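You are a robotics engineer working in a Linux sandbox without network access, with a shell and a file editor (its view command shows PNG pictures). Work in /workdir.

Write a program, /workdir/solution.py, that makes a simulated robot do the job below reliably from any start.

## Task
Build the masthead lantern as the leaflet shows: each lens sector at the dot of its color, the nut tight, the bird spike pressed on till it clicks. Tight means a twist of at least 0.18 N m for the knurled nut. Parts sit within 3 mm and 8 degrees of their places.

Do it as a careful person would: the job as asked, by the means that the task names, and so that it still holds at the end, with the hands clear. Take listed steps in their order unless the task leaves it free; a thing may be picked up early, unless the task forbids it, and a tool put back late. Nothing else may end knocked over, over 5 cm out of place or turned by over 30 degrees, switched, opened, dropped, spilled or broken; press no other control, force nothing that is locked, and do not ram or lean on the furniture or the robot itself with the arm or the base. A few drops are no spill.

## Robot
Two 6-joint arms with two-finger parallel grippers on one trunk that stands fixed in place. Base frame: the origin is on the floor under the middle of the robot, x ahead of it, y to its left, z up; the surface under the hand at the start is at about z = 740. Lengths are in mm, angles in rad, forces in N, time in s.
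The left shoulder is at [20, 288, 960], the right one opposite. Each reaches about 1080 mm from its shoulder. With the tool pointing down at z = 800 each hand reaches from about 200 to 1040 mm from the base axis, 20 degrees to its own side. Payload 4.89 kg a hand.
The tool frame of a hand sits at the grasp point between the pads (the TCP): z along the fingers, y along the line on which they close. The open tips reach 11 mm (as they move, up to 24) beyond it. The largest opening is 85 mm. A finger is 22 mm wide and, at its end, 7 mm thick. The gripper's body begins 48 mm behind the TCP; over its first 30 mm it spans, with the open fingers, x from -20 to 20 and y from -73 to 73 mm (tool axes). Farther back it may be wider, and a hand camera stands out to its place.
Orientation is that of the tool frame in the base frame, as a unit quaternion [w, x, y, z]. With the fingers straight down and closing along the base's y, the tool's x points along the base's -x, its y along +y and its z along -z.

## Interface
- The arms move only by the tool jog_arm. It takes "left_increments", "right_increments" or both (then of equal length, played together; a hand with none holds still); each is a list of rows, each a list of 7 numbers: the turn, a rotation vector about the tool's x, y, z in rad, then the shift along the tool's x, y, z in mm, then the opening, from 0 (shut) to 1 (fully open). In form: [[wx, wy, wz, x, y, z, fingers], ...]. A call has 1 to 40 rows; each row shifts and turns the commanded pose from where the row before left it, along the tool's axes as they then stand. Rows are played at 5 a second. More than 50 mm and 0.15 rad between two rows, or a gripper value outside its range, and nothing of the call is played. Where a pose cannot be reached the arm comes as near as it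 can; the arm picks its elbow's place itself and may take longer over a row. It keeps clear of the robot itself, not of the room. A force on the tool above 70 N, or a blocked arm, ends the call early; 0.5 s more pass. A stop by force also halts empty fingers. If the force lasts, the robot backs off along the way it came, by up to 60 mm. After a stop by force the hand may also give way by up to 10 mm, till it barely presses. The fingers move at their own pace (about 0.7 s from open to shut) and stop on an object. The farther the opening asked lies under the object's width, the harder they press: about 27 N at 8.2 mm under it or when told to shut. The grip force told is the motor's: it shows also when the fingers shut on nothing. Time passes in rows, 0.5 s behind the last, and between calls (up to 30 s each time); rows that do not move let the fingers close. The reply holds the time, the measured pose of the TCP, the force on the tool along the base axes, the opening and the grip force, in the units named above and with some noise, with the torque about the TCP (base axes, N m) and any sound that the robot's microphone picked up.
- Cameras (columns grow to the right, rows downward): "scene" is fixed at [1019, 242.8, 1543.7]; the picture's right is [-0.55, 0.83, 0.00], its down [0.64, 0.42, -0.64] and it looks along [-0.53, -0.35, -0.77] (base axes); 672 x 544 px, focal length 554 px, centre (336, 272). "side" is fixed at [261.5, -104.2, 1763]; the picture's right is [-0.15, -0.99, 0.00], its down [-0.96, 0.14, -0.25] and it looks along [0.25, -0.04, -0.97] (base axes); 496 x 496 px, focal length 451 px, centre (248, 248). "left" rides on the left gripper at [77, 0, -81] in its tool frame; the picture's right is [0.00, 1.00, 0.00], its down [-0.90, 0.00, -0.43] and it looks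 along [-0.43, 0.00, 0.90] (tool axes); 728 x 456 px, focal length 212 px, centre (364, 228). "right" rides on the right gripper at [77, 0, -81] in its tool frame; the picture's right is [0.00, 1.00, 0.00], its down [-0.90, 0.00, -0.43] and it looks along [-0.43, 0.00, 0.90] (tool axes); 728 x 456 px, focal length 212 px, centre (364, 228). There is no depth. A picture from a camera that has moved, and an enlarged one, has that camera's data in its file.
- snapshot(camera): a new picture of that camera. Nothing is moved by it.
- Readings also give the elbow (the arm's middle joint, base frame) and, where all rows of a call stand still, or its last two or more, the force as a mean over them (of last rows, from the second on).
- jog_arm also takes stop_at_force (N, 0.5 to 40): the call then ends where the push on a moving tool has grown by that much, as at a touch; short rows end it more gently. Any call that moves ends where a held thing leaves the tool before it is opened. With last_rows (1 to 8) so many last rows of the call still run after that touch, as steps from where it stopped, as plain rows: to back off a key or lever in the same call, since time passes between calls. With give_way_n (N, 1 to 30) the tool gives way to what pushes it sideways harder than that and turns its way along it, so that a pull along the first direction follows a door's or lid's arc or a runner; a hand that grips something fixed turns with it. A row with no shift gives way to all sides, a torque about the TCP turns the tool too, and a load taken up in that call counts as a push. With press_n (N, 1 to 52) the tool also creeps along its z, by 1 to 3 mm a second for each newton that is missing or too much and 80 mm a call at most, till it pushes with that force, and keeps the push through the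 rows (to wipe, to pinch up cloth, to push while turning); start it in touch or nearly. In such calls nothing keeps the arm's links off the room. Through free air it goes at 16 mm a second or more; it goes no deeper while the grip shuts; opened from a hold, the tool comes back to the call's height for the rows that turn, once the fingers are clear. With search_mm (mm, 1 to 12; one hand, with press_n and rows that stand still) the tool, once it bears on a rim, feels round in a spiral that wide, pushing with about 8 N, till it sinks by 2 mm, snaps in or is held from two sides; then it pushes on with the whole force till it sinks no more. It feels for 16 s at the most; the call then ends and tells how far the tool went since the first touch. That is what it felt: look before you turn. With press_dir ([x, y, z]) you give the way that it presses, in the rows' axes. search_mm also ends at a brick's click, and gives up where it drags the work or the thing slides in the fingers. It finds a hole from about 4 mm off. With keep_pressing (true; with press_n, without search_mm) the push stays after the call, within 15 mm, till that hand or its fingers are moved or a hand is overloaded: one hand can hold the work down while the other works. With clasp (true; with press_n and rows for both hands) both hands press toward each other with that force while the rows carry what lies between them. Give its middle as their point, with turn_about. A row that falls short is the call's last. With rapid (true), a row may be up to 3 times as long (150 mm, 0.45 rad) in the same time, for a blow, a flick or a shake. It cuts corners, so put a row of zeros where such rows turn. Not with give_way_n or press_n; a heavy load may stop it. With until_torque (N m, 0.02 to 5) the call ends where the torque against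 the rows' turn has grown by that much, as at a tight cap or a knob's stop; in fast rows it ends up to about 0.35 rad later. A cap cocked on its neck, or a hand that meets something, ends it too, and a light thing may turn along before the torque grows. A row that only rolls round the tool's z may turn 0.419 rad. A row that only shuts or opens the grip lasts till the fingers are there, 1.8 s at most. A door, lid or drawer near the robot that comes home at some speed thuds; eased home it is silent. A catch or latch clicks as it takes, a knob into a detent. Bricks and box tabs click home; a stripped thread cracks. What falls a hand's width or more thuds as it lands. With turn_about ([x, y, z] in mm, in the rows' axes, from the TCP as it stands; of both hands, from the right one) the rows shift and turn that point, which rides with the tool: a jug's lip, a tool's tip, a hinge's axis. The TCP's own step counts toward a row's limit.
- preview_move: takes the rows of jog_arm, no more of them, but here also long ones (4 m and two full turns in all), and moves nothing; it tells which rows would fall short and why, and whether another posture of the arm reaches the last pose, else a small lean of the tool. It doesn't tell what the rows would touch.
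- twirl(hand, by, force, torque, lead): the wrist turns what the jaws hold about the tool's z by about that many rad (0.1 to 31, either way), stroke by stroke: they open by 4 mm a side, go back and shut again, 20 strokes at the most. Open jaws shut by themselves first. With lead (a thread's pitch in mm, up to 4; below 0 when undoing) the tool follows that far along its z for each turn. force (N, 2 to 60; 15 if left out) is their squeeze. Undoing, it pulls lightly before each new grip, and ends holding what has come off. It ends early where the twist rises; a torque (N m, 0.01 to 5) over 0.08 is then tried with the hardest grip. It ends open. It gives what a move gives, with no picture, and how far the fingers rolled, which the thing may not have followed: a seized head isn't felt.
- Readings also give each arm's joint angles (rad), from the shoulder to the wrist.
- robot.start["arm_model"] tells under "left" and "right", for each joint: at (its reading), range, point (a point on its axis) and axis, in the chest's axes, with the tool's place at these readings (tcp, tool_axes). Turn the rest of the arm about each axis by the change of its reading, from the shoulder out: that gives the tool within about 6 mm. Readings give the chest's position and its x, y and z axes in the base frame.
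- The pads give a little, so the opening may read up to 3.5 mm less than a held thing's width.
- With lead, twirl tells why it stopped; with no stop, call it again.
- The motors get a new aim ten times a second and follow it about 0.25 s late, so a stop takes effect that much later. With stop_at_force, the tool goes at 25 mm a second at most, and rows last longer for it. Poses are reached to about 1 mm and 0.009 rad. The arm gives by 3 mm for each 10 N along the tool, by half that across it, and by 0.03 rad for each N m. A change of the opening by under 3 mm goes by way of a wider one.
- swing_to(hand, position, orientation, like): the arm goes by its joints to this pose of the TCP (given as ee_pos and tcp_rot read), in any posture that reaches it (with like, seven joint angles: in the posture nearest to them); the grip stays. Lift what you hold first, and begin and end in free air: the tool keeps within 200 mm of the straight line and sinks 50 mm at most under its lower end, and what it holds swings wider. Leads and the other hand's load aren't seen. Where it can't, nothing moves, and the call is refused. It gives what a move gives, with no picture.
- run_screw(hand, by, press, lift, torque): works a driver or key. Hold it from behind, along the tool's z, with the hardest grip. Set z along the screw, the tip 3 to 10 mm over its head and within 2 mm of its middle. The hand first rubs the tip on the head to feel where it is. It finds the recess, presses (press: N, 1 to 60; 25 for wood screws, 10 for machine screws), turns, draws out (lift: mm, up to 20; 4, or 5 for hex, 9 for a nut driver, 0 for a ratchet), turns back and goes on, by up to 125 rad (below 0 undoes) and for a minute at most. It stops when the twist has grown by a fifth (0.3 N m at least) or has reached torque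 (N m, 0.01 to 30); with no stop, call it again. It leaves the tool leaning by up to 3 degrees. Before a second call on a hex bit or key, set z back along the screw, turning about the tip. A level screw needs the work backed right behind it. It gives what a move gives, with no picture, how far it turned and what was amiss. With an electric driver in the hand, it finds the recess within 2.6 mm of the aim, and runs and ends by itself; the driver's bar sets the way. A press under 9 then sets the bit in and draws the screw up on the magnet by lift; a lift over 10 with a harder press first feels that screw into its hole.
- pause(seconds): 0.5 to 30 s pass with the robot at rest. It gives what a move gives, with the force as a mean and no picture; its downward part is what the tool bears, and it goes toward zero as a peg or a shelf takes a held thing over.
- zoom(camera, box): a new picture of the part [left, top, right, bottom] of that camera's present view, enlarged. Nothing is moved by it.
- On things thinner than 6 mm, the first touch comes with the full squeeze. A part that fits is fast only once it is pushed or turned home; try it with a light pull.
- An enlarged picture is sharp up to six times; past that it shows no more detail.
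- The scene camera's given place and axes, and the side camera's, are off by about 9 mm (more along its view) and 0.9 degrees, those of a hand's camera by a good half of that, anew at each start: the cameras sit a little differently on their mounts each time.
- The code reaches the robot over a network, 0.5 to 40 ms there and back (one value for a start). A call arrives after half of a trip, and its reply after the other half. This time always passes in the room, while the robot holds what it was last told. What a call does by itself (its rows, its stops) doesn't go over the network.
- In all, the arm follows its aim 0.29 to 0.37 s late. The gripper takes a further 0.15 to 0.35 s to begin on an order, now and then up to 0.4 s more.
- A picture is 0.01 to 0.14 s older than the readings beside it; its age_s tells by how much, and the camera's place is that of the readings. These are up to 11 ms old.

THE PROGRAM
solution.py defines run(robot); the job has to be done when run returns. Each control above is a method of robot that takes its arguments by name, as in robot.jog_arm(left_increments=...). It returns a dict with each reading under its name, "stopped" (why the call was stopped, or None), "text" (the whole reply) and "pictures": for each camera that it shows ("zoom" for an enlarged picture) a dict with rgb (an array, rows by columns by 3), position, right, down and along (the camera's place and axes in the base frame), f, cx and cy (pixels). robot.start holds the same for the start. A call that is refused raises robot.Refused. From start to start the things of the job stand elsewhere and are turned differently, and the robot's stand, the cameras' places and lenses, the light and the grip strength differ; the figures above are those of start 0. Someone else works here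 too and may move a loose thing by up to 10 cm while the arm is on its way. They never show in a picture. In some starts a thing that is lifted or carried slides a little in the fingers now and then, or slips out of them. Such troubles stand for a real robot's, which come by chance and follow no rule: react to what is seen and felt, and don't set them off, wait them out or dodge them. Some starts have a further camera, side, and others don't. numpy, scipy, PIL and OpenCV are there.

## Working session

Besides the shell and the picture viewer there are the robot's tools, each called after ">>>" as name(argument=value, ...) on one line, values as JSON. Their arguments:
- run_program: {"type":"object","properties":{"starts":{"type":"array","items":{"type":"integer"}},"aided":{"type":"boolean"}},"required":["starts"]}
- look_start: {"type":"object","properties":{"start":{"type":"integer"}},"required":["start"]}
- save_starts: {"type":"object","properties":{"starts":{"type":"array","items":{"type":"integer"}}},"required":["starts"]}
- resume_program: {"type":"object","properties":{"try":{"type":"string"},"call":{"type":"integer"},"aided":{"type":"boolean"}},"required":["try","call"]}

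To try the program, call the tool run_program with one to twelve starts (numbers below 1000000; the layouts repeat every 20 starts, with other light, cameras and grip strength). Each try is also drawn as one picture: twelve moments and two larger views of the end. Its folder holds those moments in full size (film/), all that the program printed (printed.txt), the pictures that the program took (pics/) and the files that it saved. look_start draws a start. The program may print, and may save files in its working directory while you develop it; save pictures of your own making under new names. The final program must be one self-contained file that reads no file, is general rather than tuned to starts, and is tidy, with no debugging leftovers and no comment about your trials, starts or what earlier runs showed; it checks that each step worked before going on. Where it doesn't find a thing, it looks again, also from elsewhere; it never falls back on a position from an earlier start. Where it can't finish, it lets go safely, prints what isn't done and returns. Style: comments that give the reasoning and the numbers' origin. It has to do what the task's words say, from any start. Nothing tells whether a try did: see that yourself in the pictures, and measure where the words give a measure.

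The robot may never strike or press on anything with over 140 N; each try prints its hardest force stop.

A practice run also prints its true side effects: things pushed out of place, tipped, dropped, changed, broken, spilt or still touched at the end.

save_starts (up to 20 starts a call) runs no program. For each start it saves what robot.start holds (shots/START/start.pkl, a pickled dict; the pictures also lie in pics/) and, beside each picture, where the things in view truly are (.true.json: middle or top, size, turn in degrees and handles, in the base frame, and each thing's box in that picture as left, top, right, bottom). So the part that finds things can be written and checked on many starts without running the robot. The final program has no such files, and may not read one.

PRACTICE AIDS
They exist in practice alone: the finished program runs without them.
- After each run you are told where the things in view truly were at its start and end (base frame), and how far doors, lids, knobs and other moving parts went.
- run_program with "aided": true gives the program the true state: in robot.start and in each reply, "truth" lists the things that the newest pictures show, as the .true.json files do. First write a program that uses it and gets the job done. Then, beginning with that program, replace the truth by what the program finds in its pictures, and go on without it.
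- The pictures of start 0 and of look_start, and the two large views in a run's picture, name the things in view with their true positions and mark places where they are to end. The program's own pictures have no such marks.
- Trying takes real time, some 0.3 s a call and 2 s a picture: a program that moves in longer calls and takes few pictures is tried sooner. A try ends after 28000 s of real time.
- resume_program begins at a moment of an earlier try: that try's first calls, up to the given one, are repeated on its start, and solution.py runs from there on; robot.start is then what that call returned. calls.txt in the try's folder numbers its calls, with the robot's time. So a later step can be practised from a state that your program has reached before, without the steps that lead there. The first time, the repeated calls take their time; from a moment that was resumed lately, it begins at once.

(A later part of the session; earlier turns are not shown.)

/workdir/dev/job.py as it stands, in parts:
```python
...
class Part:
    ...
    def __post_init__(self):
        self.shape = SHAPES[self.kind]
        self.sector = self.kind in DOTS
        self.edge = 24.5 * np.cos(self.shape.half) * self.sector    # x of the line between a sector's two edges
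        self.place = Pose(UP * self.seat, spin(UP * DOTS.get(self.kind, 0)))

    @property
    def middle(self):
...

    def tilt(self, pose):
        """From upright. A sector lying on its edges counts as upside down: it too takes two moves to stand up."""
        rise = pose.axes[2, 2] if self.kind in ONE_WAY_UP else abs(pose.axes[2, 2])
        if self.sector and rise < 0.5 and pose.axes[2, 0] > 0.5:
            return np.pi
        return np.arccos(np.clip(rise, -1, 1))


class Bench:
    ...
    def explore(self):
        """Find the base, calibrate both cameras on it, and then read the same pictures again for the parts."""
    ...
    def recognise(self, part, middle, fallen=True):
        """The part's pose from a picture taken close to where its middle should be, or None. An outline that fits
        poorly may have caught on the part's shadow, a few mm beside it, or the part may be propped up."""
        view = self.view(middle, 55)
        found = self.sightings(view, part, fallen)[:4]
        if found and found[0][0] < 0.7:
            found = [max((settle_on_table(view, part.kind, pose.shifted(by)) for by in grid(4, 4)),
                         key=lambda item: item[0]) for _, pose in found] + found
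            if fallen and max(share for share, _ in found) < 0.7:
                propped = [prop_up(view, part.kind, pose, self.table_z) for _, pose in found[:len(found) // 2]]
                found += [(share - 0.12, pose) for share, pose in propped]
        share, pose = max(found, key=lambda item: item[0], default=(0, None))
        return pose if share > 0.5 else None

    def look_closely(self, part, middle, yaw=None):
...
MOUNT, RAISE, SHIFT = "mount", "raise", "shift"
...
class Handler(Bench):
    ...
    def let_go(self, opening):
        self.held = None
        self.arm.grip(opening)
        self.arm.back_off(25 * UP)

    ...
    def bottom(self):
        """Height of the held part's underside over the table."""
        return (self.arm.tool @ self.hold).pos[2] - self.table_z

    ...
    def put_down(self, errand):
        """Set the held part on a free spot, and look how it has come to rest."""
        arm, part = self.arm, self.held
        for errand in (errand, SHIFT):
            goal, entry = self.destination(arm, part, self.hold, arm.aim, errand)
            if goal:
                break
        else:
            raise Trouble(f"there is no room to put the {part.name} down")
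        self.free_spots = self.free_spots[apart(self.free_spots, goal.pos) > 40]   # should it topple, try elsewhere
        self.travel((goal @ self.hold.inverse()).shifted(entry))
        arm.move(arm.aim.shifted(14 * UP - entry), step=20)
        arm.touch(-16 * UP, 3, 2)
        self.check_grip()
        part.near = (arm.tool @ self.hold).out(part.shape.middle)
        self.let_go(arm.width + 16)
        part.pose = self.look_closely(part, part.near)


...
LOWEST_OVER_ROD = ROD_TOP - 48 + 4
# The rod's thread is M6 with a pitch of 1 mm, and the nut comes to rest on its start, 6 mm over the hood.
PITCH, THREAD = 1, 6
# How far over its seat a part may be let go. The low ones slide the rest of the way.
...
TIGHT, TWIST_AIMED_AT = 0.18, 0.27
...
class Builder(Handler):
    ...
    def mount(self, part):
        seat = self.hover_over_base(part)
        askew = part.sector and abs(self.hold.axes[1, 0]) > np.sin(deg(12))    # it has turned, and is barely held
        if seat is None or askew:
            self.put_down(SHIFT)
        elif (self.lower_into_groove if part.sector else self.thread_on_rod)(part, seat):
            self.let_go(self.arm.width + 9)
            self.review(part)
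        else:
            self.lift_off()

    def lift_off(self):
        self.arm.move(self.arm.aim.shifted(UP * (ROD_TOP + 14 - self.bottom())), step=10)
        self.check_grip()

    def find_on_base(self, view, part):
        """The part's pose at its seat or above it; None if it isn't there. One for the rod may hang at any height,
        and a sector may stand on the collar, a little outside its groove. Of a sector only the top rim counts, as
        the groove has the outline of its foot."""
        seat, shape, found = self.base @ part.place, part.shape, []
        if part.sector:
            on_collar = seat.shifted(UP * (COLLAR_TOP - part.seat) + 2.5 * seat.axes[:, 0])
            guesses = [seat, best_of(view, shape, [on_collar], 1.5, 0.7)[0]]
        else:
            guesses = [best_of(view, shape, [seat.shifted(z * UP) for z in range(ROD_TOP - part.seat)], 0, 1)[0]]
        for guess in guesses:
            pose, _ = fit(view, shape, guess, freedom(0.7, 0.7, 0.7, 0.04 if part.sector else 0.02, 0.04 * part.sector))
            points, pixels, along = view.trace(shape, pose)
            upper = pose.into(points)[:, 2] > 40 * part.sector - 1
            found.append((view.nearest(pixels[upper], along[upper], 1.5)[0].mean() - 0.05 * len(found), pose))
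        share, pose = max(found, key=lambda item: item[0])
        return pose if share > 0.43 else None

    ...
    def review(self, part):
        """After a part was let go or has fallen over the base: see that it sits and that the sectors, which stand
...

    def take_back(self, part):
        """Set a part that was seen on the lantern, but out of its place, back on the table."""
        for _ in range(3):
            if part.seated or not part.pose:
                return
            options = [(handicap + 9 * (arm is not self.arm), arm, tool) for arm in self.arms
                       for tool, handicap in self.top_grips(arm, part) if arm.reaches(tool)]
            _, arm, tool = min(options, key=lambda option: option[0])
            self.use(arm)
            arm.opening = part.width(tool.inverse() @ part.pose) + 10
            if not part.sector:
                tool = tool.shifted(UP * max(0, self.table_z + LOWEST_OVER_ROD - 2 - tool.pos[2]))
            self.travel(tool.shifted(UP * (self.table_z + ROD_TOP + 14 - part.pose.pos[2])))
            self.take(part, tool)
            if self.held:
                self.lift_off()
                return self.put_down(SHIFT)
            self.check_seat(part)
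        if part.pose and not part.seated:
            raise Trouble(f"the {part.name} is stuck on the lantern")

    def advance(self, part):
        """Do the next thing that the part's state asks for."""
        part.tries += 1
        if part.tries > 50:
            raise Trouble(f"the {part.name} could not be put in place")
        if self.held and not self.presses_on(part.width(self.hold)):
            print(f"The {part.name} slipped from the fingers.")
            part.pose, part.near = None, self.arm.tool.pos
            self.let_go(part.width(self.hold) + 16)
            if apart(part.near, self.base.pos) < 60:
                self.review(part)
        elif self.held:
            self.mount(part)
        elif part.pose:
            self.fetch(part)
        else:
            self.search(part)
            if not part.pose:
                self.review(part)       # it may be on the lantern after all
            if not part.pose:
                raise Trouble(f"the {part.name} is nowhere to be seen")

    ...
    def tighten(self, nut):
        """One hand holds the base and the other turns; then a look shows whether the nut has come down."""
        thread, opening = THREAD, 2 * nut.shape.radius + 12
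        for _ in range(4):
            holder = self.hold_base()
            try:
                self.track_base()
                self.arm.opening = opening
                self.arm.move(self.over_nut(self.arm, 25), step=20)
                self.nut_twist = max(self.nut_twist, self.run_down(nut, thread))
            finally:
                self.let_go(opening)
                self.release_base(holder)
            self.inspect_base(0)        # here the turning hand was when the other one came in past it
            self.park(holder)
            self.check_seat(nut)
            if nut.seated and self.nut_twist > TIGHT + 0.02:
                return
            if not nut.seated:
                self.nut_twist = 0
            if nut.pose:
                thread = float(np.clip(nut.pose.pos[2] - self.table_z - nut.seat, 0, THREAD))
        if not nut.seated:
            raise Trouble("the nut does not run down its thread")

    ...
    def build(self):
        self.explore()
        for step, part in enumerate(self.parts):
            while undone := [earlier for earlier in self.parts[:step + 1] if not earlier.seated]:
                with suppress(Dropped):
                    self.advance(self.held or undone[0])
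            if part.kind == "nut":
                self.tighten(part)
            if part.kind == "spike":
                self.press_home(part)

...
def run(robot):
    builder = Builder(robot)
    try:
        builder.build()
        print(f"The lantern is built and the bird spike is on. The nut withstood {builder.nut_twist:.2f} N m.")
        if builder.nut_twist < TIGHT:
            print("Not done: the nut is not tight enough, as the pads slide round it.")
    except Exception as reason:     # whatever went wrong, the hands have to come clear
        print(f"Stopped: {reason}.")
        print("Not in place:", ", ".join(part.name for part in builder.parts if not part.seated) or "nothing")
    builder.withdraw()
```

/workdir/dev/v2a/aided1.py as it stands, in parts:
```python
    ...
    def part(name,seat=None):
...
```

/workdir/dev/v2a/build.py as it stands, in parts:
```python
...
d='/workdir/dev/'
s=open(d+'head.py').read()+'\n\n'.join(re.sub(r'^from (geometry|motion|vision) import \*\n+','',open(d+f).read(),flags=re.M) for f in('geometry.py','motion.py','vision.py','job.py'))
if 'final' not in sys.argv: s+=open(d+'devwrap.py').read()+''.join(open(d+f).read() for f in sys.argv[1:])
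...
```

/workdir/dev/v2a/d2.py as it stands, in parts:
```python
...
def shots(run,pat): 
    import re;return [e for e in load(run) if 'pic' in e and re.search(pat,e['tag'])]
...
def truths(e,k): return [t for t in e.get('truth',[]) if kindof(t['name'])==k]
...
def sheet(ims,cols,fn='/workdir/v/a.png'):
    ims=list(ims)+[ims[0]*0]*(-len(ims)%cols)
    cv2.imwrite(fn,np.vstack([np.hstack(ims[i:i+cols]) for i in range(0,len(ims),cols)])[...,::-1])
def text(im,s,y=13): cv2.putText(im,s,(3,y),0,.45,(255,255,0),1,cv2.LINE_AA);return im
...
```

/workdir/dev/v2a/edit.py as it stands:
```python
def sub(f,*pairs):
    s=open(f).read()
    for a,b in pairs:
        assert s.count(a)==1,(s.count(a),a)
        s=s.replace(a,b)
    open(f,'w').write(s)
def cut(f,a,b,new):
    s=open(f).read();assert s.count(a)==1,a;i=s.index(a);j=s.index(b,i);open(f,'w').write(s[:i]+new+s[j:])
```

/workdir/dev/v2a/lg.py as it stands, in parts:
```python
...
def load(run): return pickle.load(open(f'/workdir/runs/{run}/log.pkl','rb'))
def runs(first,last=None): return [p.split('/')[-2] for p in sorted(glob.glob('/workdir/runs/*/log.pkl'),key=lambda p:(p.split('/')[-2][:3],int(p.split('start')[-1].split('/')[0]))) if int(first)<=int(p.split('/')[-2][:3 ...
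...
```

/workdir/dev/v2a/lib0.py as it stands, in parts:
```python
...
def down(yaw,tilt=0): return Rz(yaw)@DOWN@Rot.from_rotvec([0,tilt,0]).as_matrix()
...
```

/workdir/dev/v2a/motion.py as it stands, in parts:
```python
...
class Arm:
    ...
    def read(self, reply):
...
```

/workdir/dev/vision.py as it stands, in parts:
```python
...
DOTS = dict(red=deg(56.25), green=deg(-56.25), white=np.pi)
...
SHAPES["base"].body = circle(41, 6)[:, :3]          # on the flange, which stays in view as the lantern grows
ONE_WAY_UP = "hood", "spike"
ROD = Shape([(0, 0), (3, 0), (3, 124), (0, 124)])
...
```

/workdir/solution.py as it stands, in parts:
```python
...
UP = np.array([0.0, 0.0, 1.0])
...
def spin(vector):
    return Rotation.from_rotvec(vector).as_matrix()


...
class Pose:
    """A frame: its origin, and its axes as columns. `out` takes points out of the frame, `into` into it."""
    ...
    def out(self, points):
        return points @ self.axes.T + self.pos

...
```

View /workdir/runs/043_start11224/film.png

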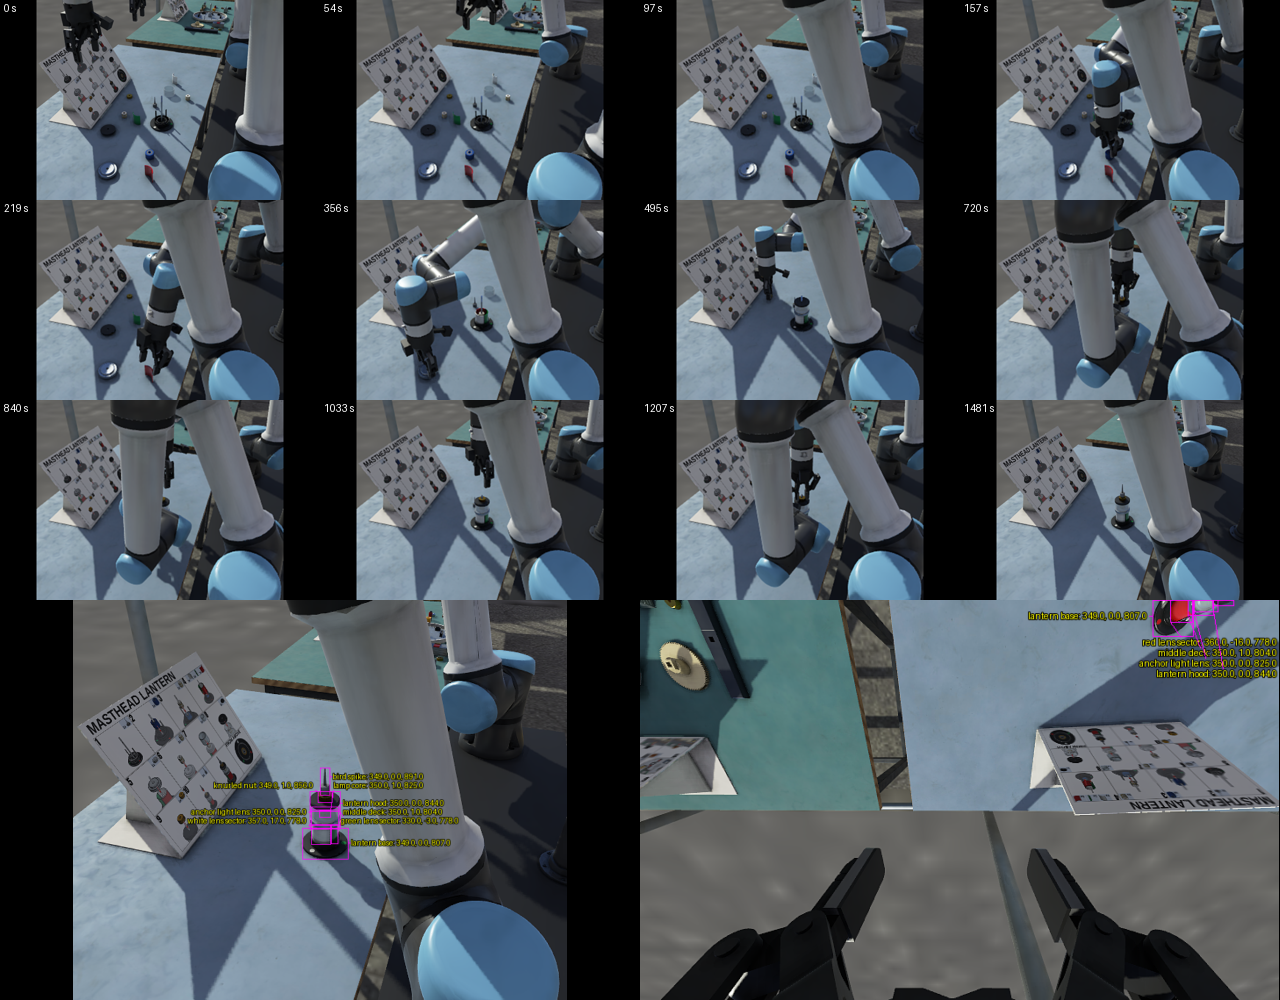

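```bash
cd /workdir/dev; cat > t_n.py <<'EOF'
import cv2,glob,numpy as np,json
d='/workdir/runs/043_start11224/pics/'
fs=sorted(glob.glob(d+'*_zoom.png'));fs=[f for f in fs if 320<=int(f.split('/')[-1][:3])<=560]
ims=[]
for f in fs[-20:]:
    im=cv2.imread(f);im=((im/255.)**.65*255).astype('u1');im=cv2.resize(im,(400,250));cv2.putText(im,f.split('/')[-1][:3],(3,15),0,.6,(0,255,255),2);ims.append(im)
ims+=[ims[0]*0]*(-len(ims)%4)
cv2.imwrite('/workdir/v/a.png',np.vstack([np.hstack(ims[i:i+4]) for i in range(0,len(ims),4)]))
print(open(fs[-1].replace('.png','.json')).read()[:600])
EOF
python t_n.py; grep -n zoom ../runs/043_start11224/calls.txt | awk -F: '$1>280 && $1<360 {print $2}' | tr '\n' ';'; cat ../runs/039_start4076/printed.txt; grep -l "nut slipped" ../runs/*/printed.txt; python - <<'EOF'
from lg import *
for r in runs(20,42):
    L=load(r)
    n=sum('nut slipped' in e.get('msg','') for e in L)
    if n: print(r,n,[e['msg'][:90] for e in L if e['call']=='note' and ('feel_twist' in e['msg'] or 'built' in e['msg'] or 'Stopped' in e['msg'])][-3:], [e.get('stopped') for e in L if e['call']=='twirl'][-2:])
EOF
```

```text
{"position": [289.4, -39.5, 1026.7], "right": [-0.6609, 0.7505, -0.0052], "down": [0.676, 0.5982, 0.4304], "along": [0.3261, 0.2809, -0.9026], "f": 734.2, "cx": 363.7, "cy": 351.3, "age_s": 0.024}
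284 480.9 s zoom;287 485.8 s zoom;298 505.4 s zoom;300 509.5 s zoom;302 515.5 s zoom;304 518.4 s zoom;306 521.8 s zoom;309 525.3 s zoom;317 539.0 s zoom;318 539.4 s zoom;327 552.1 s zoom;329 554.7 s zoom;333 563.2 s zoom;339 573.5 s zoom;The knurled nut slipped from the fingers.
The knurled nut slipped from the fingers.
The knurled nut slipped from the fingers.
Stopped: the nut does not get tight.
Not in place: bird spike
../runs/039_start4076/printed.txt
../runs/043_start11224/printed.txt
025_start4 1 [] []
025_start9 1 [] []
030_start19 1 ['Stopped: the nut does not get tight.'] [None, None]
036_start50 1 ['The lantern is built, the nut is tight and the bird spike is on.'] [None, 'the twist at the wrist rose to the torque asked for']
037_start53 1 [] []
037_start54 2 [] []
037_start55 2 [] []
038_start54 1 [] []
038_start55 1 [] []
038_start56 1 [] []
```

View /workdir/v/a.png

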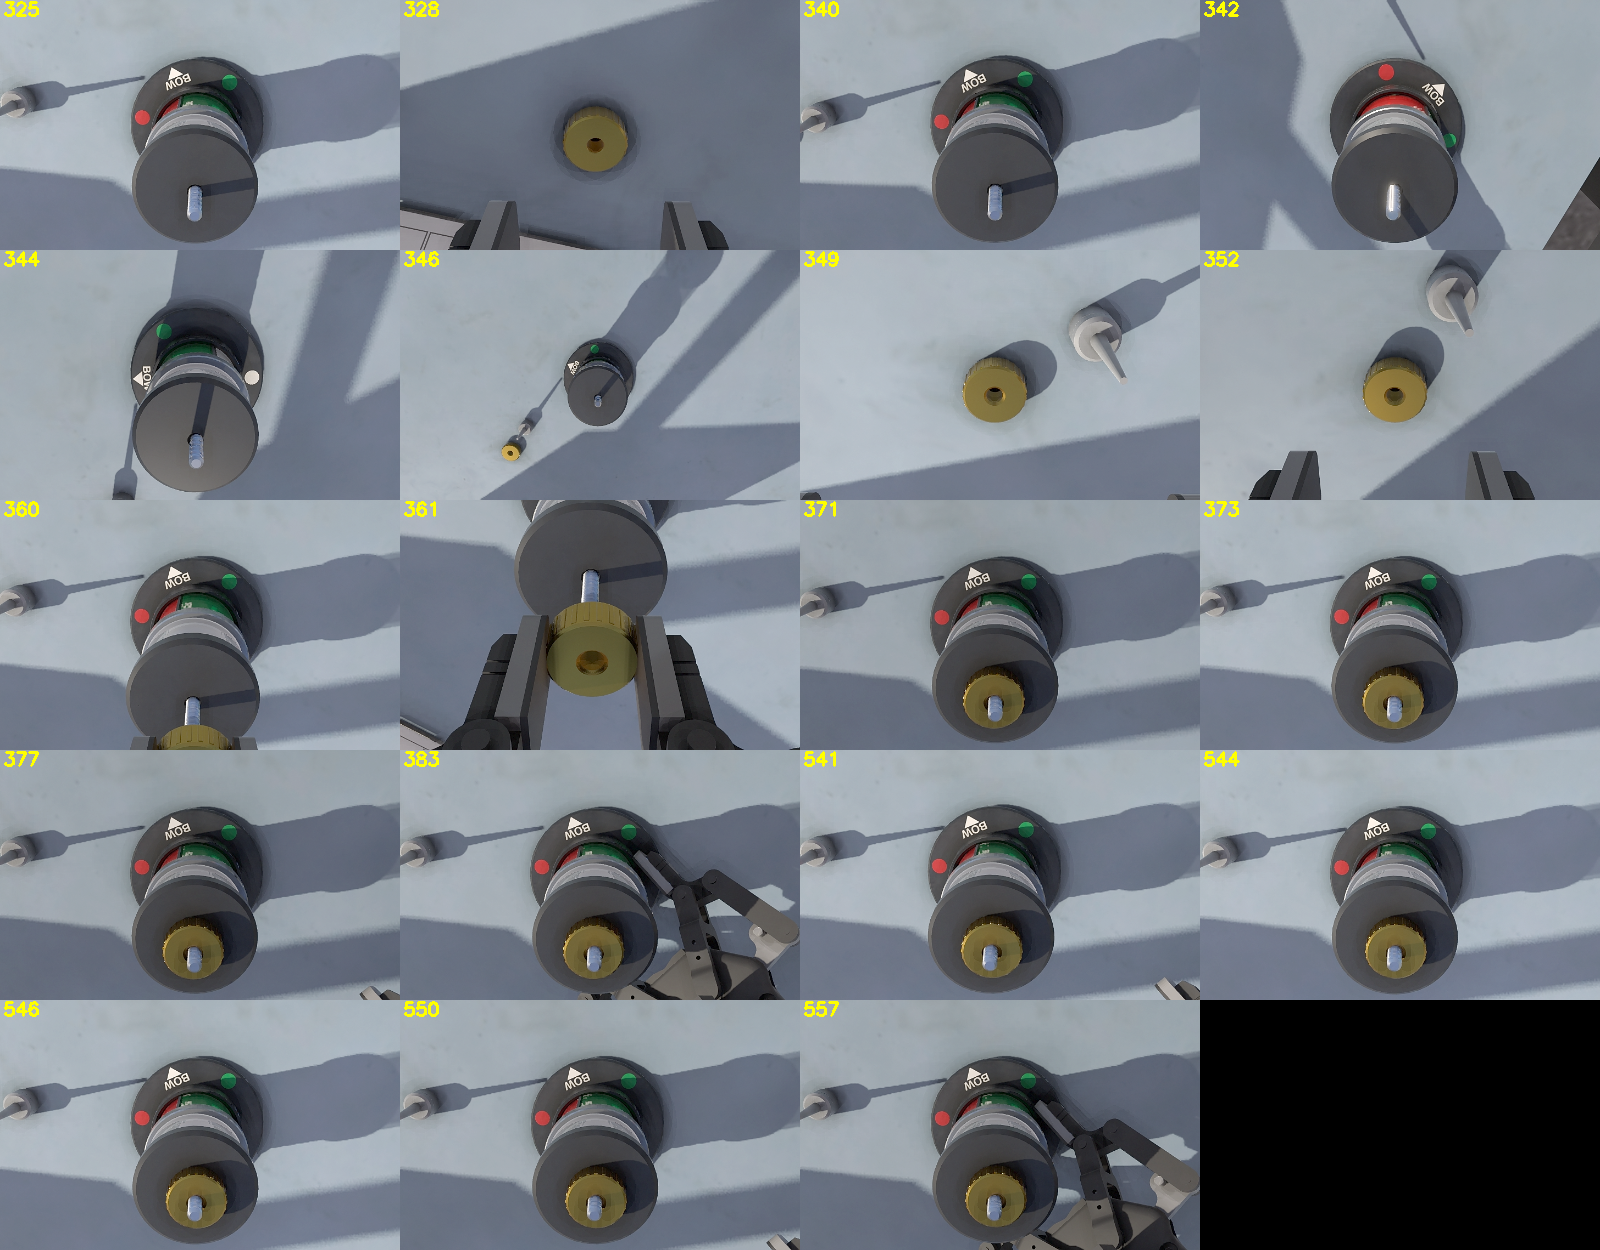

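```bash
cd /workdir/dev; cat > t_n2.py <<'EOF'
from d2 import *
import glob,json
ims=[]
def crop(f,c,h,lab):
    im=cv2.imread(f);im=((im/255.)**.65*255).astype('u1');x,y=int(c[0]),int(c[1])
    im=cv2.resize(cv2.copyMakeBorder(im,h,h,h,h,0)[y:y+2*h,x:x+2*h],(380,380),interpolation=cv2.INTER_CUBIC)[...,::-1].copy();return text(im,lab)
def yellow(f):
    im=cv2.imread(f).astype(float);m=((im[...,2]+12)/(im[...,0]+12)>1.7)&((im[...,1]+12)/(im[...,0]+12)>1.5);r,c=np.nonzero(m);return np.median(c),np.median(r)
d='/workdir/runs/043_start11224/pics/'
for n in (328,349,352,361,371,541): f=d+f'{n}_zoom.png';ims.append(crop(f,yellow(f),100 if n==361 else 75,str(n)))
for run in ('030_start19','036_start50','037_start53','037_start54','037_start55','038_start54','038_start55','038_start56','025_start4','025_start9'):
    L=load(run);seq=[]
    for e in L:
        for t in truths(e,'nut'):
            k=(t['tilt'],round(t['centre'][2]))
            if t['centre'][2]<750 or 850<t['centre'][2]<866:
                if not seq or seq[-1]!=k: seq.append(k)
    print(run,seq[:14])
for run in ('030_start19','036_start50'):
    S=[e for e in shots(run,'^nut.*(recogni|locate|fetch|look)')]
    for e in ([S[0],S[-2],S[-1]] if len(S)>1 else S):
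        f=f"/workdir/runs/{run}/{e['pic']['file']}";ims.append(crop(f,yellow(f),75,run+' '+e['pic']['file']+str([t['tilt'] for t in truths(e,'nut')])))
sheet(ims,4)
EOF
python t_n2.py
```

```text
030_start19 [(0, 746), (0, 862), (0, 861), (0, 860), (0, 859), (0, 858), (0, 857), (0, 856)]
036_start50 [(0, 746), (1, 746), (0, 746), (0, 862), (0, 861), (0, 860), (0, 859), (0, 858), (0, 857), (0, 856)]
037_start53 [(0, 746)]
037_start54 [(0, 746), (62, 859), (180, 745), (180, 746), (180, 745)]
037_start55 [(0, 746), (47, 863), (180, 745), (180, 746), (180, 745)]
038_start54 [(0, 746), (180, 745)]
038_start55 [(0, 746), (82, 305), (0, 52)]
038_start56 [(0, 746), (1, 746), (47, 855), (180, 745)]
025_start4 [(0, 746)]
025_start9 [(0, 746), (180, 745)]
```

View /workdir/v/a.png

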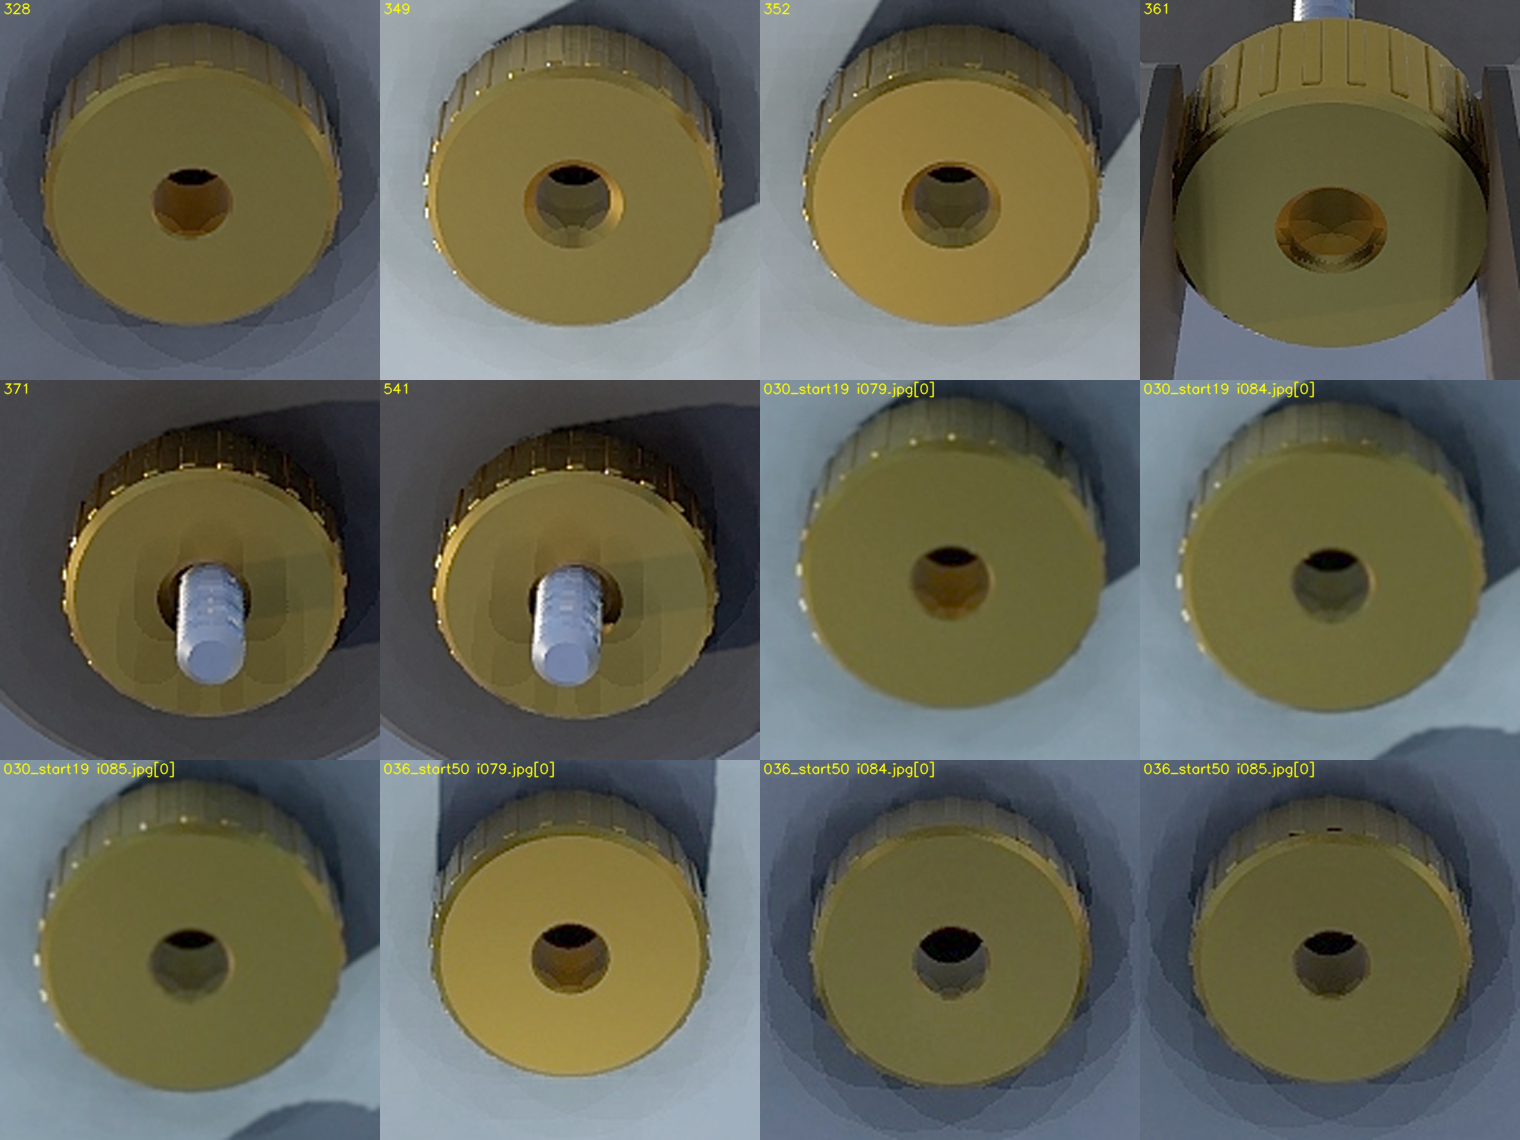

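```bash
cd /workdir/dev; mkdir -p v2b; cp *.py v2b/; grep -n ONE_WAY_UP *.py | grep -v "^e[0-9]\|final_"; python - <<'EOF'
from lg import *
print([ (r[:3],e['msg'].split()[-1]) for r in runs(30,42) for e in load(r) if e['call']=='note' and e['tag'].startswith('nut') and '#thread_on_rod' in e['msg']])
EOF
cat > e52.py <<'EOF'
from edit import *
sub('vision.py',('ONE_WAY_UP = "hood", "spike"','ONE_WAY_UP = "hood", "nut", "spike"'))
sub('job.py',
('''        self.place = Pose(UP * self.seat, spin(UP * DOTS.get(self.kind, 0)))
''','''        self.place = Pose(UP * self.seat, spin(UP * DOTS.get(self.kind, 0)))
        self.pointing = UP                                          # the way its top was last known to face
'''),
('''    def tilt(self, pose):
''','''    def overturned(self, pose):
        """The same outline, the other way up."""
        return pose @ Pose(UP * self.shape.height, spin([np.pi, 0, 0]))

    def oriented(self, pose):
        """The nut's two faces look much alike, so it is taken to face the way it was left."""
        if self.kind == "nut" and pose.axes[:, 2] @ self.pointing < -0.1:
            pose = self.overturned(pose)
        self.pointing = pose.axes[:, 2]
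        return pose

    def tilt(self, pose):
'''),
('''        return pose if share > 0.5 else None
''','''        return part.oriented(pose) if share > 0.5 else None
'''),
('''        part.near = (arm.tool @ self.hold).out(part.shape.middle)
''','''        left = arm.tool @ self.hold
        part.near, part.pointing = left.out(part.shape.middle), left.axes[:, 2]
'''),
('''# The rod's thread is M6 with a pitch of 1 mm, and the nut comes to rest on its start, 6 mm over the hood.
''','''# The rod's thread is M6 with a pitch of 1 mm, and the nut comes to rest on its start, 6 mm over the hood. Upside
# down, its countersink on top, the nut does not catch and slides right down to the hood.
'''),
('''        elif (self.lower_into_groove if part.sector else self.thread_on_rod)(part, seat):
            self.let_go(self.arm.width + 9)
            self.review(part)
        else:
            self.lift_off()
''','''        elif not (self.lower_into_groove if part.sector else self.thread_on_rod)(part, seat):
            self.lift_off()
        elif part.kind == "nut" and self.bottom() < part.seat + THREAD / 3:
            self.set_aside(upside_down=True)
        else:
            self.let_go(self.arm.width + 9)
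            self.review(part)
'''),
('''    def find_on_base(self, view, part):
''','''    def set_aside(self, upside_down):
        """Bring the held part from the lantern to the table, from where one that is upside down is turned over."""
        self.lift_off()
        if upside_down:
            print(f"The {self.held.name} is upside down.")
            self.hold = self.held.overturned(self.hold)
        self.put_down(SHIFT)

    def find_on_base(self, view, part):
'''),
('''    def take_back(self, part):
''','''    def take_back(self, part, upside_down=False):
'''),
('''                self.lift_off()
                return self.put_down(SHIFT)
''','''                return self.set_aside(upside_down)
'''),
('''            part.pose, part.near = None, self.arm.tool.pos
''','''            part.pose, part.near, part.pointing = None, self.arm.tool.pos, UP
'''),
('''        """One hand holds the base and the other turns; then a look shows whether the nut has come down."""
        thread, opening = THREAD, 2 * nut.shape.radius + 12
        for _ in range(4):
''','''        """One hand holds the base and the other turns; then a look shows whether the nut has come down. One that
        is down and still spins freely after two goes is not on the thread, and is taken off to be turned over."""
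        thread, opening = THREAD, 2 * nut.shape.radius + 12
        for go in range(4):
'''),
('''                return
            if not nut.seated:
                self.nut_twist = 0
''','''                return
            if go and nut.seated and self.nut_twist < TIGHT / 3:
                nut.seated = False
                return self.take_back(nut, upside_down=True)
            if not nut.seated:
                self.nut_twist = 0
'''),
('''                    self.advance(self.held or undone[0])
            if part.kind == "nut":
                self.tighten(part)
''','''                    self.advance(self.held or undone[0])
                    if part.kind == "nut" and part.seated:
                        self.tighten(part)
'''),
('''            print("Not done: the nut is not tight enough, as the pads slide round it.")''','''            print("Not done: the nut is not tight enough.")'''))
EOF
python e52.py; cat > x_flip.py <<'EOF'

def experiment(R, B):
    B.explore()
    nut = next(p for p in B.parts if p.kind == 'nut')
    nut.pointing = -UP; nut.pose = nut.overturned(nut.pose)
    try:
        while not nut.seated and R.t < 520:
            with suppress(Dropped): B.advance(nut)
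            builtins.print(round(R.t), bool(B.held), nut.pose and round(np.degrees(nut.tilt(nut.pose))), [(t['centre'], t['tilt']) for t in R.truth if 'nut' in t['name']])
    except Trouble as e: builtins.print('Trouble', e)

_logged = run
def run(robot):
    _logged(robot)
    raise RuntimeError('test build, not the program')
EOF
python build.py x_flip.py; tail -25 ../solution.py | head -12; cat build.py
```

```text
job.py:55:        rise = pose.axes[2, 2] if self.kind in ONE_WAY_UP else abs(pose.axes[2, 2])
job_v24.py:36:        rise = pose.axes[2, 2] if self.kind in ONE_WAY_UP else abs(pose.axes[2, 2])
job_v26.py:50:        rise = pose.axes[2, 2] if self.kind in ONE_WAY_UP else abs(pose.axes[2, 2])
vision.py:274:ONE_WAY_UP = "hood", "spike"
vision_v24.py:222:ONE_WAY_UP = "driver", "hood", "spike"
vision_v24.py:291:        ways += [(np.pi, 0, [0])] * (kind in ONE_WAY_UP and kind != "spike") + [(np.pi / 2, 0, around)]
[('030', '116.9'), ('030', '116.4'), ('030', '117.0'), ('030', '116.5'), ('030', '116.5'), ('030', '117.1'), ('030', '117.3'), ('031', '116.9'), ('031', '116.6'), ('032', '116.4'), ('032', '116.5'), ('033', '116.5'), ('033', '116.6'), ('034', '116.8'), ('034', '116.5'), ('035', '117.2'), ('035', '116.4'), ('035', '116.6'), ('035', '117.0'), ('035', '116.5'), ('035', '116.3'), ('036', '116.7'), ('036', '116.8'), ('036', '116.8'), ('036', '116.9'), ('036', '116.7'), ('036', '117.1'), ('036', '116.8'), ('040', '116.9'), ('041', '117.0'), ('041', '116.5'), ('041', '116.3'), ('041', '117.1'), ('041', '116.3')]
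1978 lines
    spym('nudge', lambda b, a, o: f'{o}')
    spym('take', lambda b, a, o: f'{bool(b.held)}')
    spym('take_back', lambda b, a, o: f'{a[0].kind} {bool(b.held)}')
    try:
        if 'experiment' in globals(): experiment(R, Builder(R))
        else: _run(R)
    except Exception as e:
        R.note('EXC', traceback.format_exc()); builtins.print('EXC', repr(e)[:80])
    builtins.print('t', round(R.t), 'cpu', round(time.process_time() - t0), 'pics', R.n)
    pickle.dump(R.log, open('log.pkl', 'wb'))

def experiment(R, B):
import sys,re
d='/workdir/dev/'
s=open(d+'head.py').read()+'\n\n'.join(re.sub(r'^from (geometry|motion|vision) import \*\n+','',open(d+f).read(),flags=re.M) for f in('geometry.py','motion.py','vision.py','job.py'))
if 'final' not in sys.argv: s+=open(d+'devwrap.py').read()+''.join(open(d+f).read() for f in sys.argv[1:])
open('/workdir/solution.py','w').write(s);compile(s,'s','exec');print(len(s.split('\n')),'lines')
```

```bash
cd /workdir/dev; sed -i 's|part.seat + THREAD / 3|part.seat + THREAD / 2|' job.py; python build.py x_flip.py
```

```text
1978 lines
```

>>> run_program(starts=[4,16,10,13], aided=true)

```text
start 4: the program crashed; ended at 423 s after 232 calls; force stops 0; side effects: none; picture: runs/044_start4/film.png
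truly, at the start (base frame, mm): lantern base middle [348.0, 14.0, 807.0], turned -26.0 degrees; red lens sector middle [300.0, 271.0, 762.0], turned -122.0 degrees; green lens sector middle [447.0, 42.0, 762.0], turned 67.0 degrees; white lens sector middle [391.0, -312.0, 762.0], turned 39.0 degrees; driver module middle [332.0, 191.0, 751.0], turned 51.0 degrees; lamp core middle [508.0, 21.0, 751.0], turned -54.0 degrees; lamp core middle [290.0, -186.0, 751.0], turned 132.0 degrees; middle deck middle [434.0, 294.0, 749.0], turned 12.0 degrees; anchor light lens middle [384.0, -204.0, 756.0], turned -138.0 degrees; lantern hood middle [528.0, 122.0, 747.0], turned -40.0 degrees; knurled nut middle [550.0, -119.0, 746.0], turned -15.0 degrees; bird spike middle [414.0, -88.0, 766.0], turned 4.0 degrees; leaflet middle [703.0, -71.0, 873.0], turned -87.0 degrees
truly, at the end (base frame, mm): lantern base middle [348.0, 13.0, 807.0], turned -26.0 degrees; red lens sector middle [300.0, 271.0, 762.0], turned -122.0 degrees; green lens sector middle [447.0, 42.0, 762.0], turned 67.0 degrees; white lens sector middle [391.0, -312.0, 762.0], turned 39.0 degrees; driver module middle [332.0, 191.0, 751.0], turned 51.0 degrees; lamp core middle [508.0, 21.0, 751.0], turned -54.0 degrees; lamp core middle [290.0, -186.0, 751.0], turned 132.0 degrees; middle deck middle [434.0, 294.0, 749.0], turned 12.0 degrees; anchor light lens middle [384.0, -204.0, 756.0], turned -138.0 degrees; lantern hood middle [528.0, 122.0, 747.0], turned -40.0 degrees; knurled nut middle [348.0, 13.0, 862.0], turned -104.0 degrees; bird spike middle [414.0, -88.0, 766.0], turned 4.0 degrees; leaflet middle [703.0, -71.0, 873.0], turned -87.0 degrees
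207 False 90 [([507.0, -66.0, 753.0], 90)]
246 False 0 [([510.0, -190.0, 745.0], 180)]
260 True 0 [([510.0, -190.0, 745.0], 180)]
289 False 180 [([508.0, -129.0, 745.0], 180)]
329 False 90 [([508.0, -253.0, 753.0], 90)]
360 False 90 [([415.0, 141.0, 753.0], 90)]
393 False 0 [([599.0, 230.0, 746.0], 0)]
406 True 0 [([600.0, 230.0, 746.0], 0)]
423 False 1 [([348.0, 13.0, 862.0], 0)]
t 423 cpu 53 pics 52
Traceback (most recent call last):
  File "solution.py", line 1977, in run
    raise RuntimeError('test build, not the program')
RuntimeError: test build, not the program

start 16: the program crashed; ended at 370 s after 199 calls; force stops 0; side effects: none; picture: runs/044_start16/film.png
truly, at the start (base frame, mm): lantern base middle [495.0, 263.0, 807.0], turned -13.0 degrees; red lens sector middle [261.0, 233.0, 762.0], turned 13.0 degrees; green lens sector middle [377.0, 71.0, 762.0], turned 120.0 degrees; white lens sector middle [297.0, -78.0, 762.0], turned -161.0 degrees; driver module middle [471.0, 453.0, 751.0], turned -153.0 degrees; lamp core middle [271.0, 314.0, 751.0], turned -76.0 degrees; lamp core middle [383.0, -153.0, 751.0], turned 116.0 degrees; middle deck middle [365.0, 356.0, 749.0], turned -155.0 degrees; anchor light lens middle [401.0, -6.0, 756.0], turned 14.0 degrees; lantern hood middle [345.0, 237.0, 747.0], turned -118.0 degrees; knurled nut middle [475.0, -66.0, 746.0], turned 144.0 degrees; bird spike middle [536.0, -157.0, 766.0], turned 33.0 degrees; leaflet middle [746.0, 33.0, 873.0], turned -92.0 degrees
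truly, at the end (base frame, mm): lantern base middle [495.0, 263.0, 807.0], turned -13.0 degrees; red lens sector middle [261.0, 233.0, 762.0], turned 13.0 degrees; green lens sector middle [377.0, 71.0, 762.0], turned 120.0 degrees; white lens sector middle [297.0, -78.0, 762.0], turned -161.0 degrees; driver module middle [471.0, 453.0, 751.0], turned -153.0 degrees; lamp core middle [271.0, 314.0, 751.0], turned -76.0 degrees; lamp core middle [383.0, -153.0, 751.0], turned 116.0 degrees; middle deck middle [443.0, 381.0, 749.0], turned -150.0 degrees; anchor light lens middle [401.0, -6.0, 756.0], turned 14.0 degrees; lantern hood middle [345.0, 237.0, 747.0], turned -118.0 degrees; knurled nut middle [495.0, 263.0, 862.0], turned 35.0 degrees; bird spike middle [536.0, -157.0, 766.0], turned 33.0 degrees; leaflet middle [746.0, 33.0, 873.0], turned -92.0 degrees
193 False 90 [([541.0, -12.0, 753.0], 90)]
231 False 0 []
244 True 0 [([510.0, 49.0, 746.0], 180)]
271 False 180 [([510.0, -40.0, 745.0], 180)]
313 False 90 [([538.0, 85.0, 753.0], 90)]
347 False 0 [([510.0, 111.0, 746.0], 0)]
359 True 0 [([510.0, 111.0, 746.0], 0)]
370 False 1 [([495.0, 263.0, 862.0], 0)]
t 370 cpu 47 pics 50
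Traceback (most recent call last):
  File "solution.py", line 1977, in run
    raise RuntimeError('test build, not the program')
RuntimeError: test build, not the program

start 10: the program crashed; ended at 447 s after 234 calls; force stops 0; side effects: none; picture: runs/044_start10/film.png
truly, at the start (base frame, mm): lantern base middle [625.0, 303.0, 807.0], turned 76.0 degrees; red lens sector middle [357.0, 77.0, 762.0], turned -20.0 degrees; green lens sector middle [387.0, -109.0, 762.0], turned 126.0 degrees; white lens sector middle [511.0, -311.0, 762.0], turned -85.0 degrees; driver module middle [543.0, 55.0, 751.0], turned 85.0 degrees; lamp core middle [655.0, 189.0, 751.0], turned 148.0 degrees; lamp core middle [351.0, -263.0, 751.0], turned -152.0 degrees; middle deck middle [430.0, 160.0, 749.0], turned -12.0 degrees; anchor light lens middle [647.0, -143.0, 756.0], turned -33.0 degrees; lantern hood middle [536.0, -45.0, 747.0], turned 84.0 degrees; knurled nut middle [430.0, 5.0, 746.0], turned 95.0 degrees; bird spike middle [573.0, -277.0, 766.0], turned 6.0 degrees; leaflet middle [824.0, -42.0, 873.0], turned -88.0 degrees
truly, at the end (base frame, mm): lantern base middle [625.0, 304.0, 807.0], turned 76.0 degrees; red lens sector middle [357.0, 77.0, 762.0], turned -20.0 degrees; green lens sector middle [387.0, -109.0, 762.0], turned 126.0 degrees; white lens sector middle [511.0, -311.0, 762.0], turned -85.0 degrees; driver module middle [543.0, 55.0, 751.0], turned 85.0 degrees; lamp core middle [655.0, 189.0, 751.0], turned 148.0 degrees; lamp core middle [351.0, -263.0, 751.0], turned -152.0 degrees; middle deck middle [430.0, 160.0, 749.0], turned -12.0 degrees; anchor light lens middle [647.0, -143.0, 756.0], turned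 -33.0 degrees; lantern hood middle [536.0, -45.0, 747.0], turned 84.0 degrees; knurled nut middle [625.0, 304.0, 862.0], turned 110.0 degrees; bird spike middle [573.0, -277.0, 766.0], turned 6.0 degrees; leaflet middle [824.0, -42.0, 873.0], turned -88.0 degrees
187 False 180 [([419.0, -9.0, 746.0], 0)]
226 False 180 [([451.0, 20.0, 746.0], 0)]
260 False 90 [([509.0, -161.0, 753.0], 90)]
293 False 0 []
312 True 0 [([481.0, -189.0, 746.0], 180)]
342 False 180 [([541.0, 201.0, 745.0], 180)]
379 False 90 [([541.0, -193.0, 753.0], 90)]
418 False 0 [([628.0, 22.0, 746.0], 0)]
431 True 0 [([628.0, 22.0, 746.0], 0)]
447 False 1 [([625.0, 304.0, 862.0], 0)]
t 447 cpu 57 pics 54
Traceback (most recent call last):
  File "solution.py", line 1977, in run
    raise RuntimeError('test build, not the program')
RuntimeError: test build, not the program

start 13: the program crashed; ended at 524 s after 291 calls; force stops 0; side effects: none; picture: runs/044_start13/film.png
truly, at the start (base frame, mm): lantern base middle [645.0, -71.0, 807.0], turned 4.0 degrees; red lens sector middle [492.0, 52.0, 762.0], turned -143.0 degrees; green lens sector middle [402.0, -224.0, 762.0], turned -33.0 degrees; white lens sector middle [433.0, -399.0, 762.0], turned 9.0 degrees; driver module middle [555.0, 112.0, 751.0], turned 173.0 degrees; lamp core middle [601.0, 61.0, 751.0], turned -96.0 degrees; lamp core middle [581.0, -165.0, 751.0], turned 52.0 degrees; middle deck middle [632.0, 175.0, 749.0], turned -123.0 degrees; anchor light lens middle [548.0, -318.0, 756.0], turned 140.0 degrees; lantern hood middle [490.0, -39.0, 747.0], turned 63.0 degrees; knurled nut middle [678.0, -189.0, 746.0], turned -104.0 degrees; bird spike middle [660.0, -360.0, 766.0], turned 115.0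 degrees; leaflet middle [899.0, -1.0, 873.0], turned -80.0 degrees
truly, at the end (base frame, mm): lantern base middle [646.0, -71.0, 807.0], turned 4.0 degrees; red lens sector middle [492.0, 52.0, 762.0], turned -143.0 degrees; green lens sector middle [402.0, -224.0, 762.0], turned -33.0 degrees; white lens sector middle [433.0, -399.0, 762.0], turned 9.0 degrees; driver module middle [555.0, 112.0, 751.0], turned 173.0 degrees; lamp core middle [601.0, 61.0, 751.0], turned -96.0 degrees; lamp core middle [581.0, -165.0, 751.0], turned 52.0 degrees; middle deck middle [632.0, 175.0, 749.0], turned -123.0 degrees; anchor light lens middle [548.0, -318.0, 756.0], turned 140.0 degrees; lantern hood middle [490.0, -39.0, 747.0], turned 63.0 degrees; knurled nut middle [543.0, 148.0, 746.0], turned -101.0 degrees; bird spike middle [660.0, -360.0, 766.0], turned 115.0 degrees; leaflet middle [899.0, -1.0, 873.0], turned -80.0 degrees
190 False 0 [([463.0, 170.0, 745.0], 180)]
200 True 0 [([462.0, 170.0, 746.0], 180)]
230 False 180 [([509.0, 229.0, 745.0], 180)]
264 False 90 [([448.0, 232.0, 753.0], 90)]
285 True 90 [([456.0, 237.0, 753.0], 90)]
288 False None [([456.0, 237.0, 753.0], 90)]
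295 False 90 [([456.0, 237.0, 753.0], 90)]
329 False 0 [([479.0, -159.0, 745.0], 180)]
340 True 0 [([479.0, -159.0, 745.0], 180)]
367 False 180 [([539.0, 261.0, 745.0], 180)]
387 True 180 [([486.0, 310.0, 745.0], 180)]
390 False None [([486.0, 310.0, 745.0], 180)]
396 False 0 [([486.0, 310.0, 745.0], 180)]
409 True 0 [([487.0, 309.0, 746.0], 179)]
411 True 0 [([486.0, 310.0, 745.0], 180)]
414 False None [([486.0, 310.0, 745.0], 180)]
420 False 0 [([486.0, 310.0, 745.0], 180)]
432 True 0 [([486.0, 309.0, 746.0], 180)]
458 False 180 [([720.0, -189.0, 745.0], 180)]
495 False 90 [([688.0, -217.0, 753.0], 90)]
514 True 90 [([543.0, 148.0, 746.0], 0)]
518 False None [([543.0, 148.0, 746.0], 0)]
524 False 0 [([543.0, 148.0, 746.0], 0)]
t 524 cpu 52 pics 66
Traceback (most recent call last):
  File "solution.py", line 1977, in run
    raise RuntimeError('test build, not the program')
RuntimeError: test build, not the program
```

```bash
cd /workdir/dev; python build.py final; cp ../solution.py final_v3.py; awk 'length>120{print "long: "FNR}' ../solution.py; grep -n -i "twirl\|debug\|truth\|open(\|experiment" ../solution.py; python t_rec.py | head -5; diff final_v2.py final_v3.py | grep '^[<>]' | cut -c1-125
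```

```text
1889 lines
undefined set()
unused ['__matmul__', '__post_init__']
041_start19 i035.jpg driver [513.  272.1 751. ] 1.0 [([512.0, 272.0, 751.0], 0)] 0.1
041_start19 i045.jpg red [454.7 114.  746.4] 0.0 [([455.0, 114.0, 746.0], 90)] 1.7
041_start2034 i039.jpg core [484.1 253.9 751. ] 1.0 [([485.0, 254.0, 751.0], 0), ([366.0, -219.0, 751.0], 0)] 0.1
< ONE_WAY_UP = "hood", "spike"
> ONE_WAY_UP = "hood", "nut", "spike"
>         self.pointing = UP                                          # the way its top was last known to face
>     def overturned(self, pose):
>         """The same outline, the other way up."""
>         return pose @ Pose(UP * self.shape.height, spin([np.pi, 0, 0]))
> 
>     def oriented(self, pose):
>         """The nut's two faces look much alike, so it is taken to face the way it was left."""
>         if self.kind == "nut" and pose.axes[:, 2] @ self.pointing < -0.1:
>             pose = self.overturned(pose)
>         self.pointing = pose.axes[:, 2]
>         return pose
> 
<         return pose if share > 0.5 else None
>         return part.oriented(pose) if share > 0.5 else None
<         part.near = (arm.tool @ self.hold).out(part.shape.middle)
>         left = arm.tool @ self.hold
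>         part.near, part.pointing = left.out(part.shape.middle), left.axes[:, 2]
< # The rod's thread is M6 with a pitch of 1 mm, and the nut comes to rest on its start, 6 mm over the hood.
> # The rod's thread is M6 with a pitch of 1 mm, and the nut comes to rest on its start, 6 mm over the hood. Upside
> # down, its countersink on top, the nut does not catch and slides right down to the hood.
<         elif (self.lower_into_groove if part.sector else self.thread_on_rod)(part, seat):
>         elif not (self.lower_into_groove if part.sector else self.thread_on_rod)(part, seat):
>             self.lift_off()
>         elif part.kind == "nut" and self.bottom() < part.seat + THREAD / 2:
>             self.set_aside(upside_down=True)
>         else:
<         else:
<             self.lift_off()
>     def set_aside(self, upside_down):
>         """Bring the held part from the lantern to the table, from where one that is upside down is turned over."""
>         self.lift_off()
>         if upside_down:
>             print(f"The {self.held.name} is upside down.")
>             self.hold = self.held.overturned(self.hold)
>         self.put_down(SHIFT)
> 
<     def take_back(self, part):
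>     def take_back(self, part, upside_down=False):
<                 self.lift_off()
<                 return self.put_down(SHIFT)
>                 return self.set_aside(upside_down)
<             part.pose, part.near = None, self.arm.tool.pos
>             part.pose, part.near, part.pointing = None, self.arm.tool.pos, UP
<         """One hand holds the base and the other turns; then a look shows whether the nut has come down."""
>         """One hand holds the base and the other turns; then a look shows whether the nut has come down. One that
>         is down and still spins freely after two goes is not on the thread, and is taken off to be turned over."""
<         for _ in range(4):
>         for go in range(4):
>             if go and nut.seated and self.nut_twist < TIGHT / 3:
>                 nut.seated = False
>                 return self.take_back(nut, upside_down=True)
<             if part.kind == "nut":
<                 self.tighten(part)
>                     if part.kind == "nut" and part.seated:
>                         self.tighten(part)
<             print("Not done: the nut is not tight enough, as the pads slide round it.")
>             print("Not done: the nut is not tight enough.")
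```

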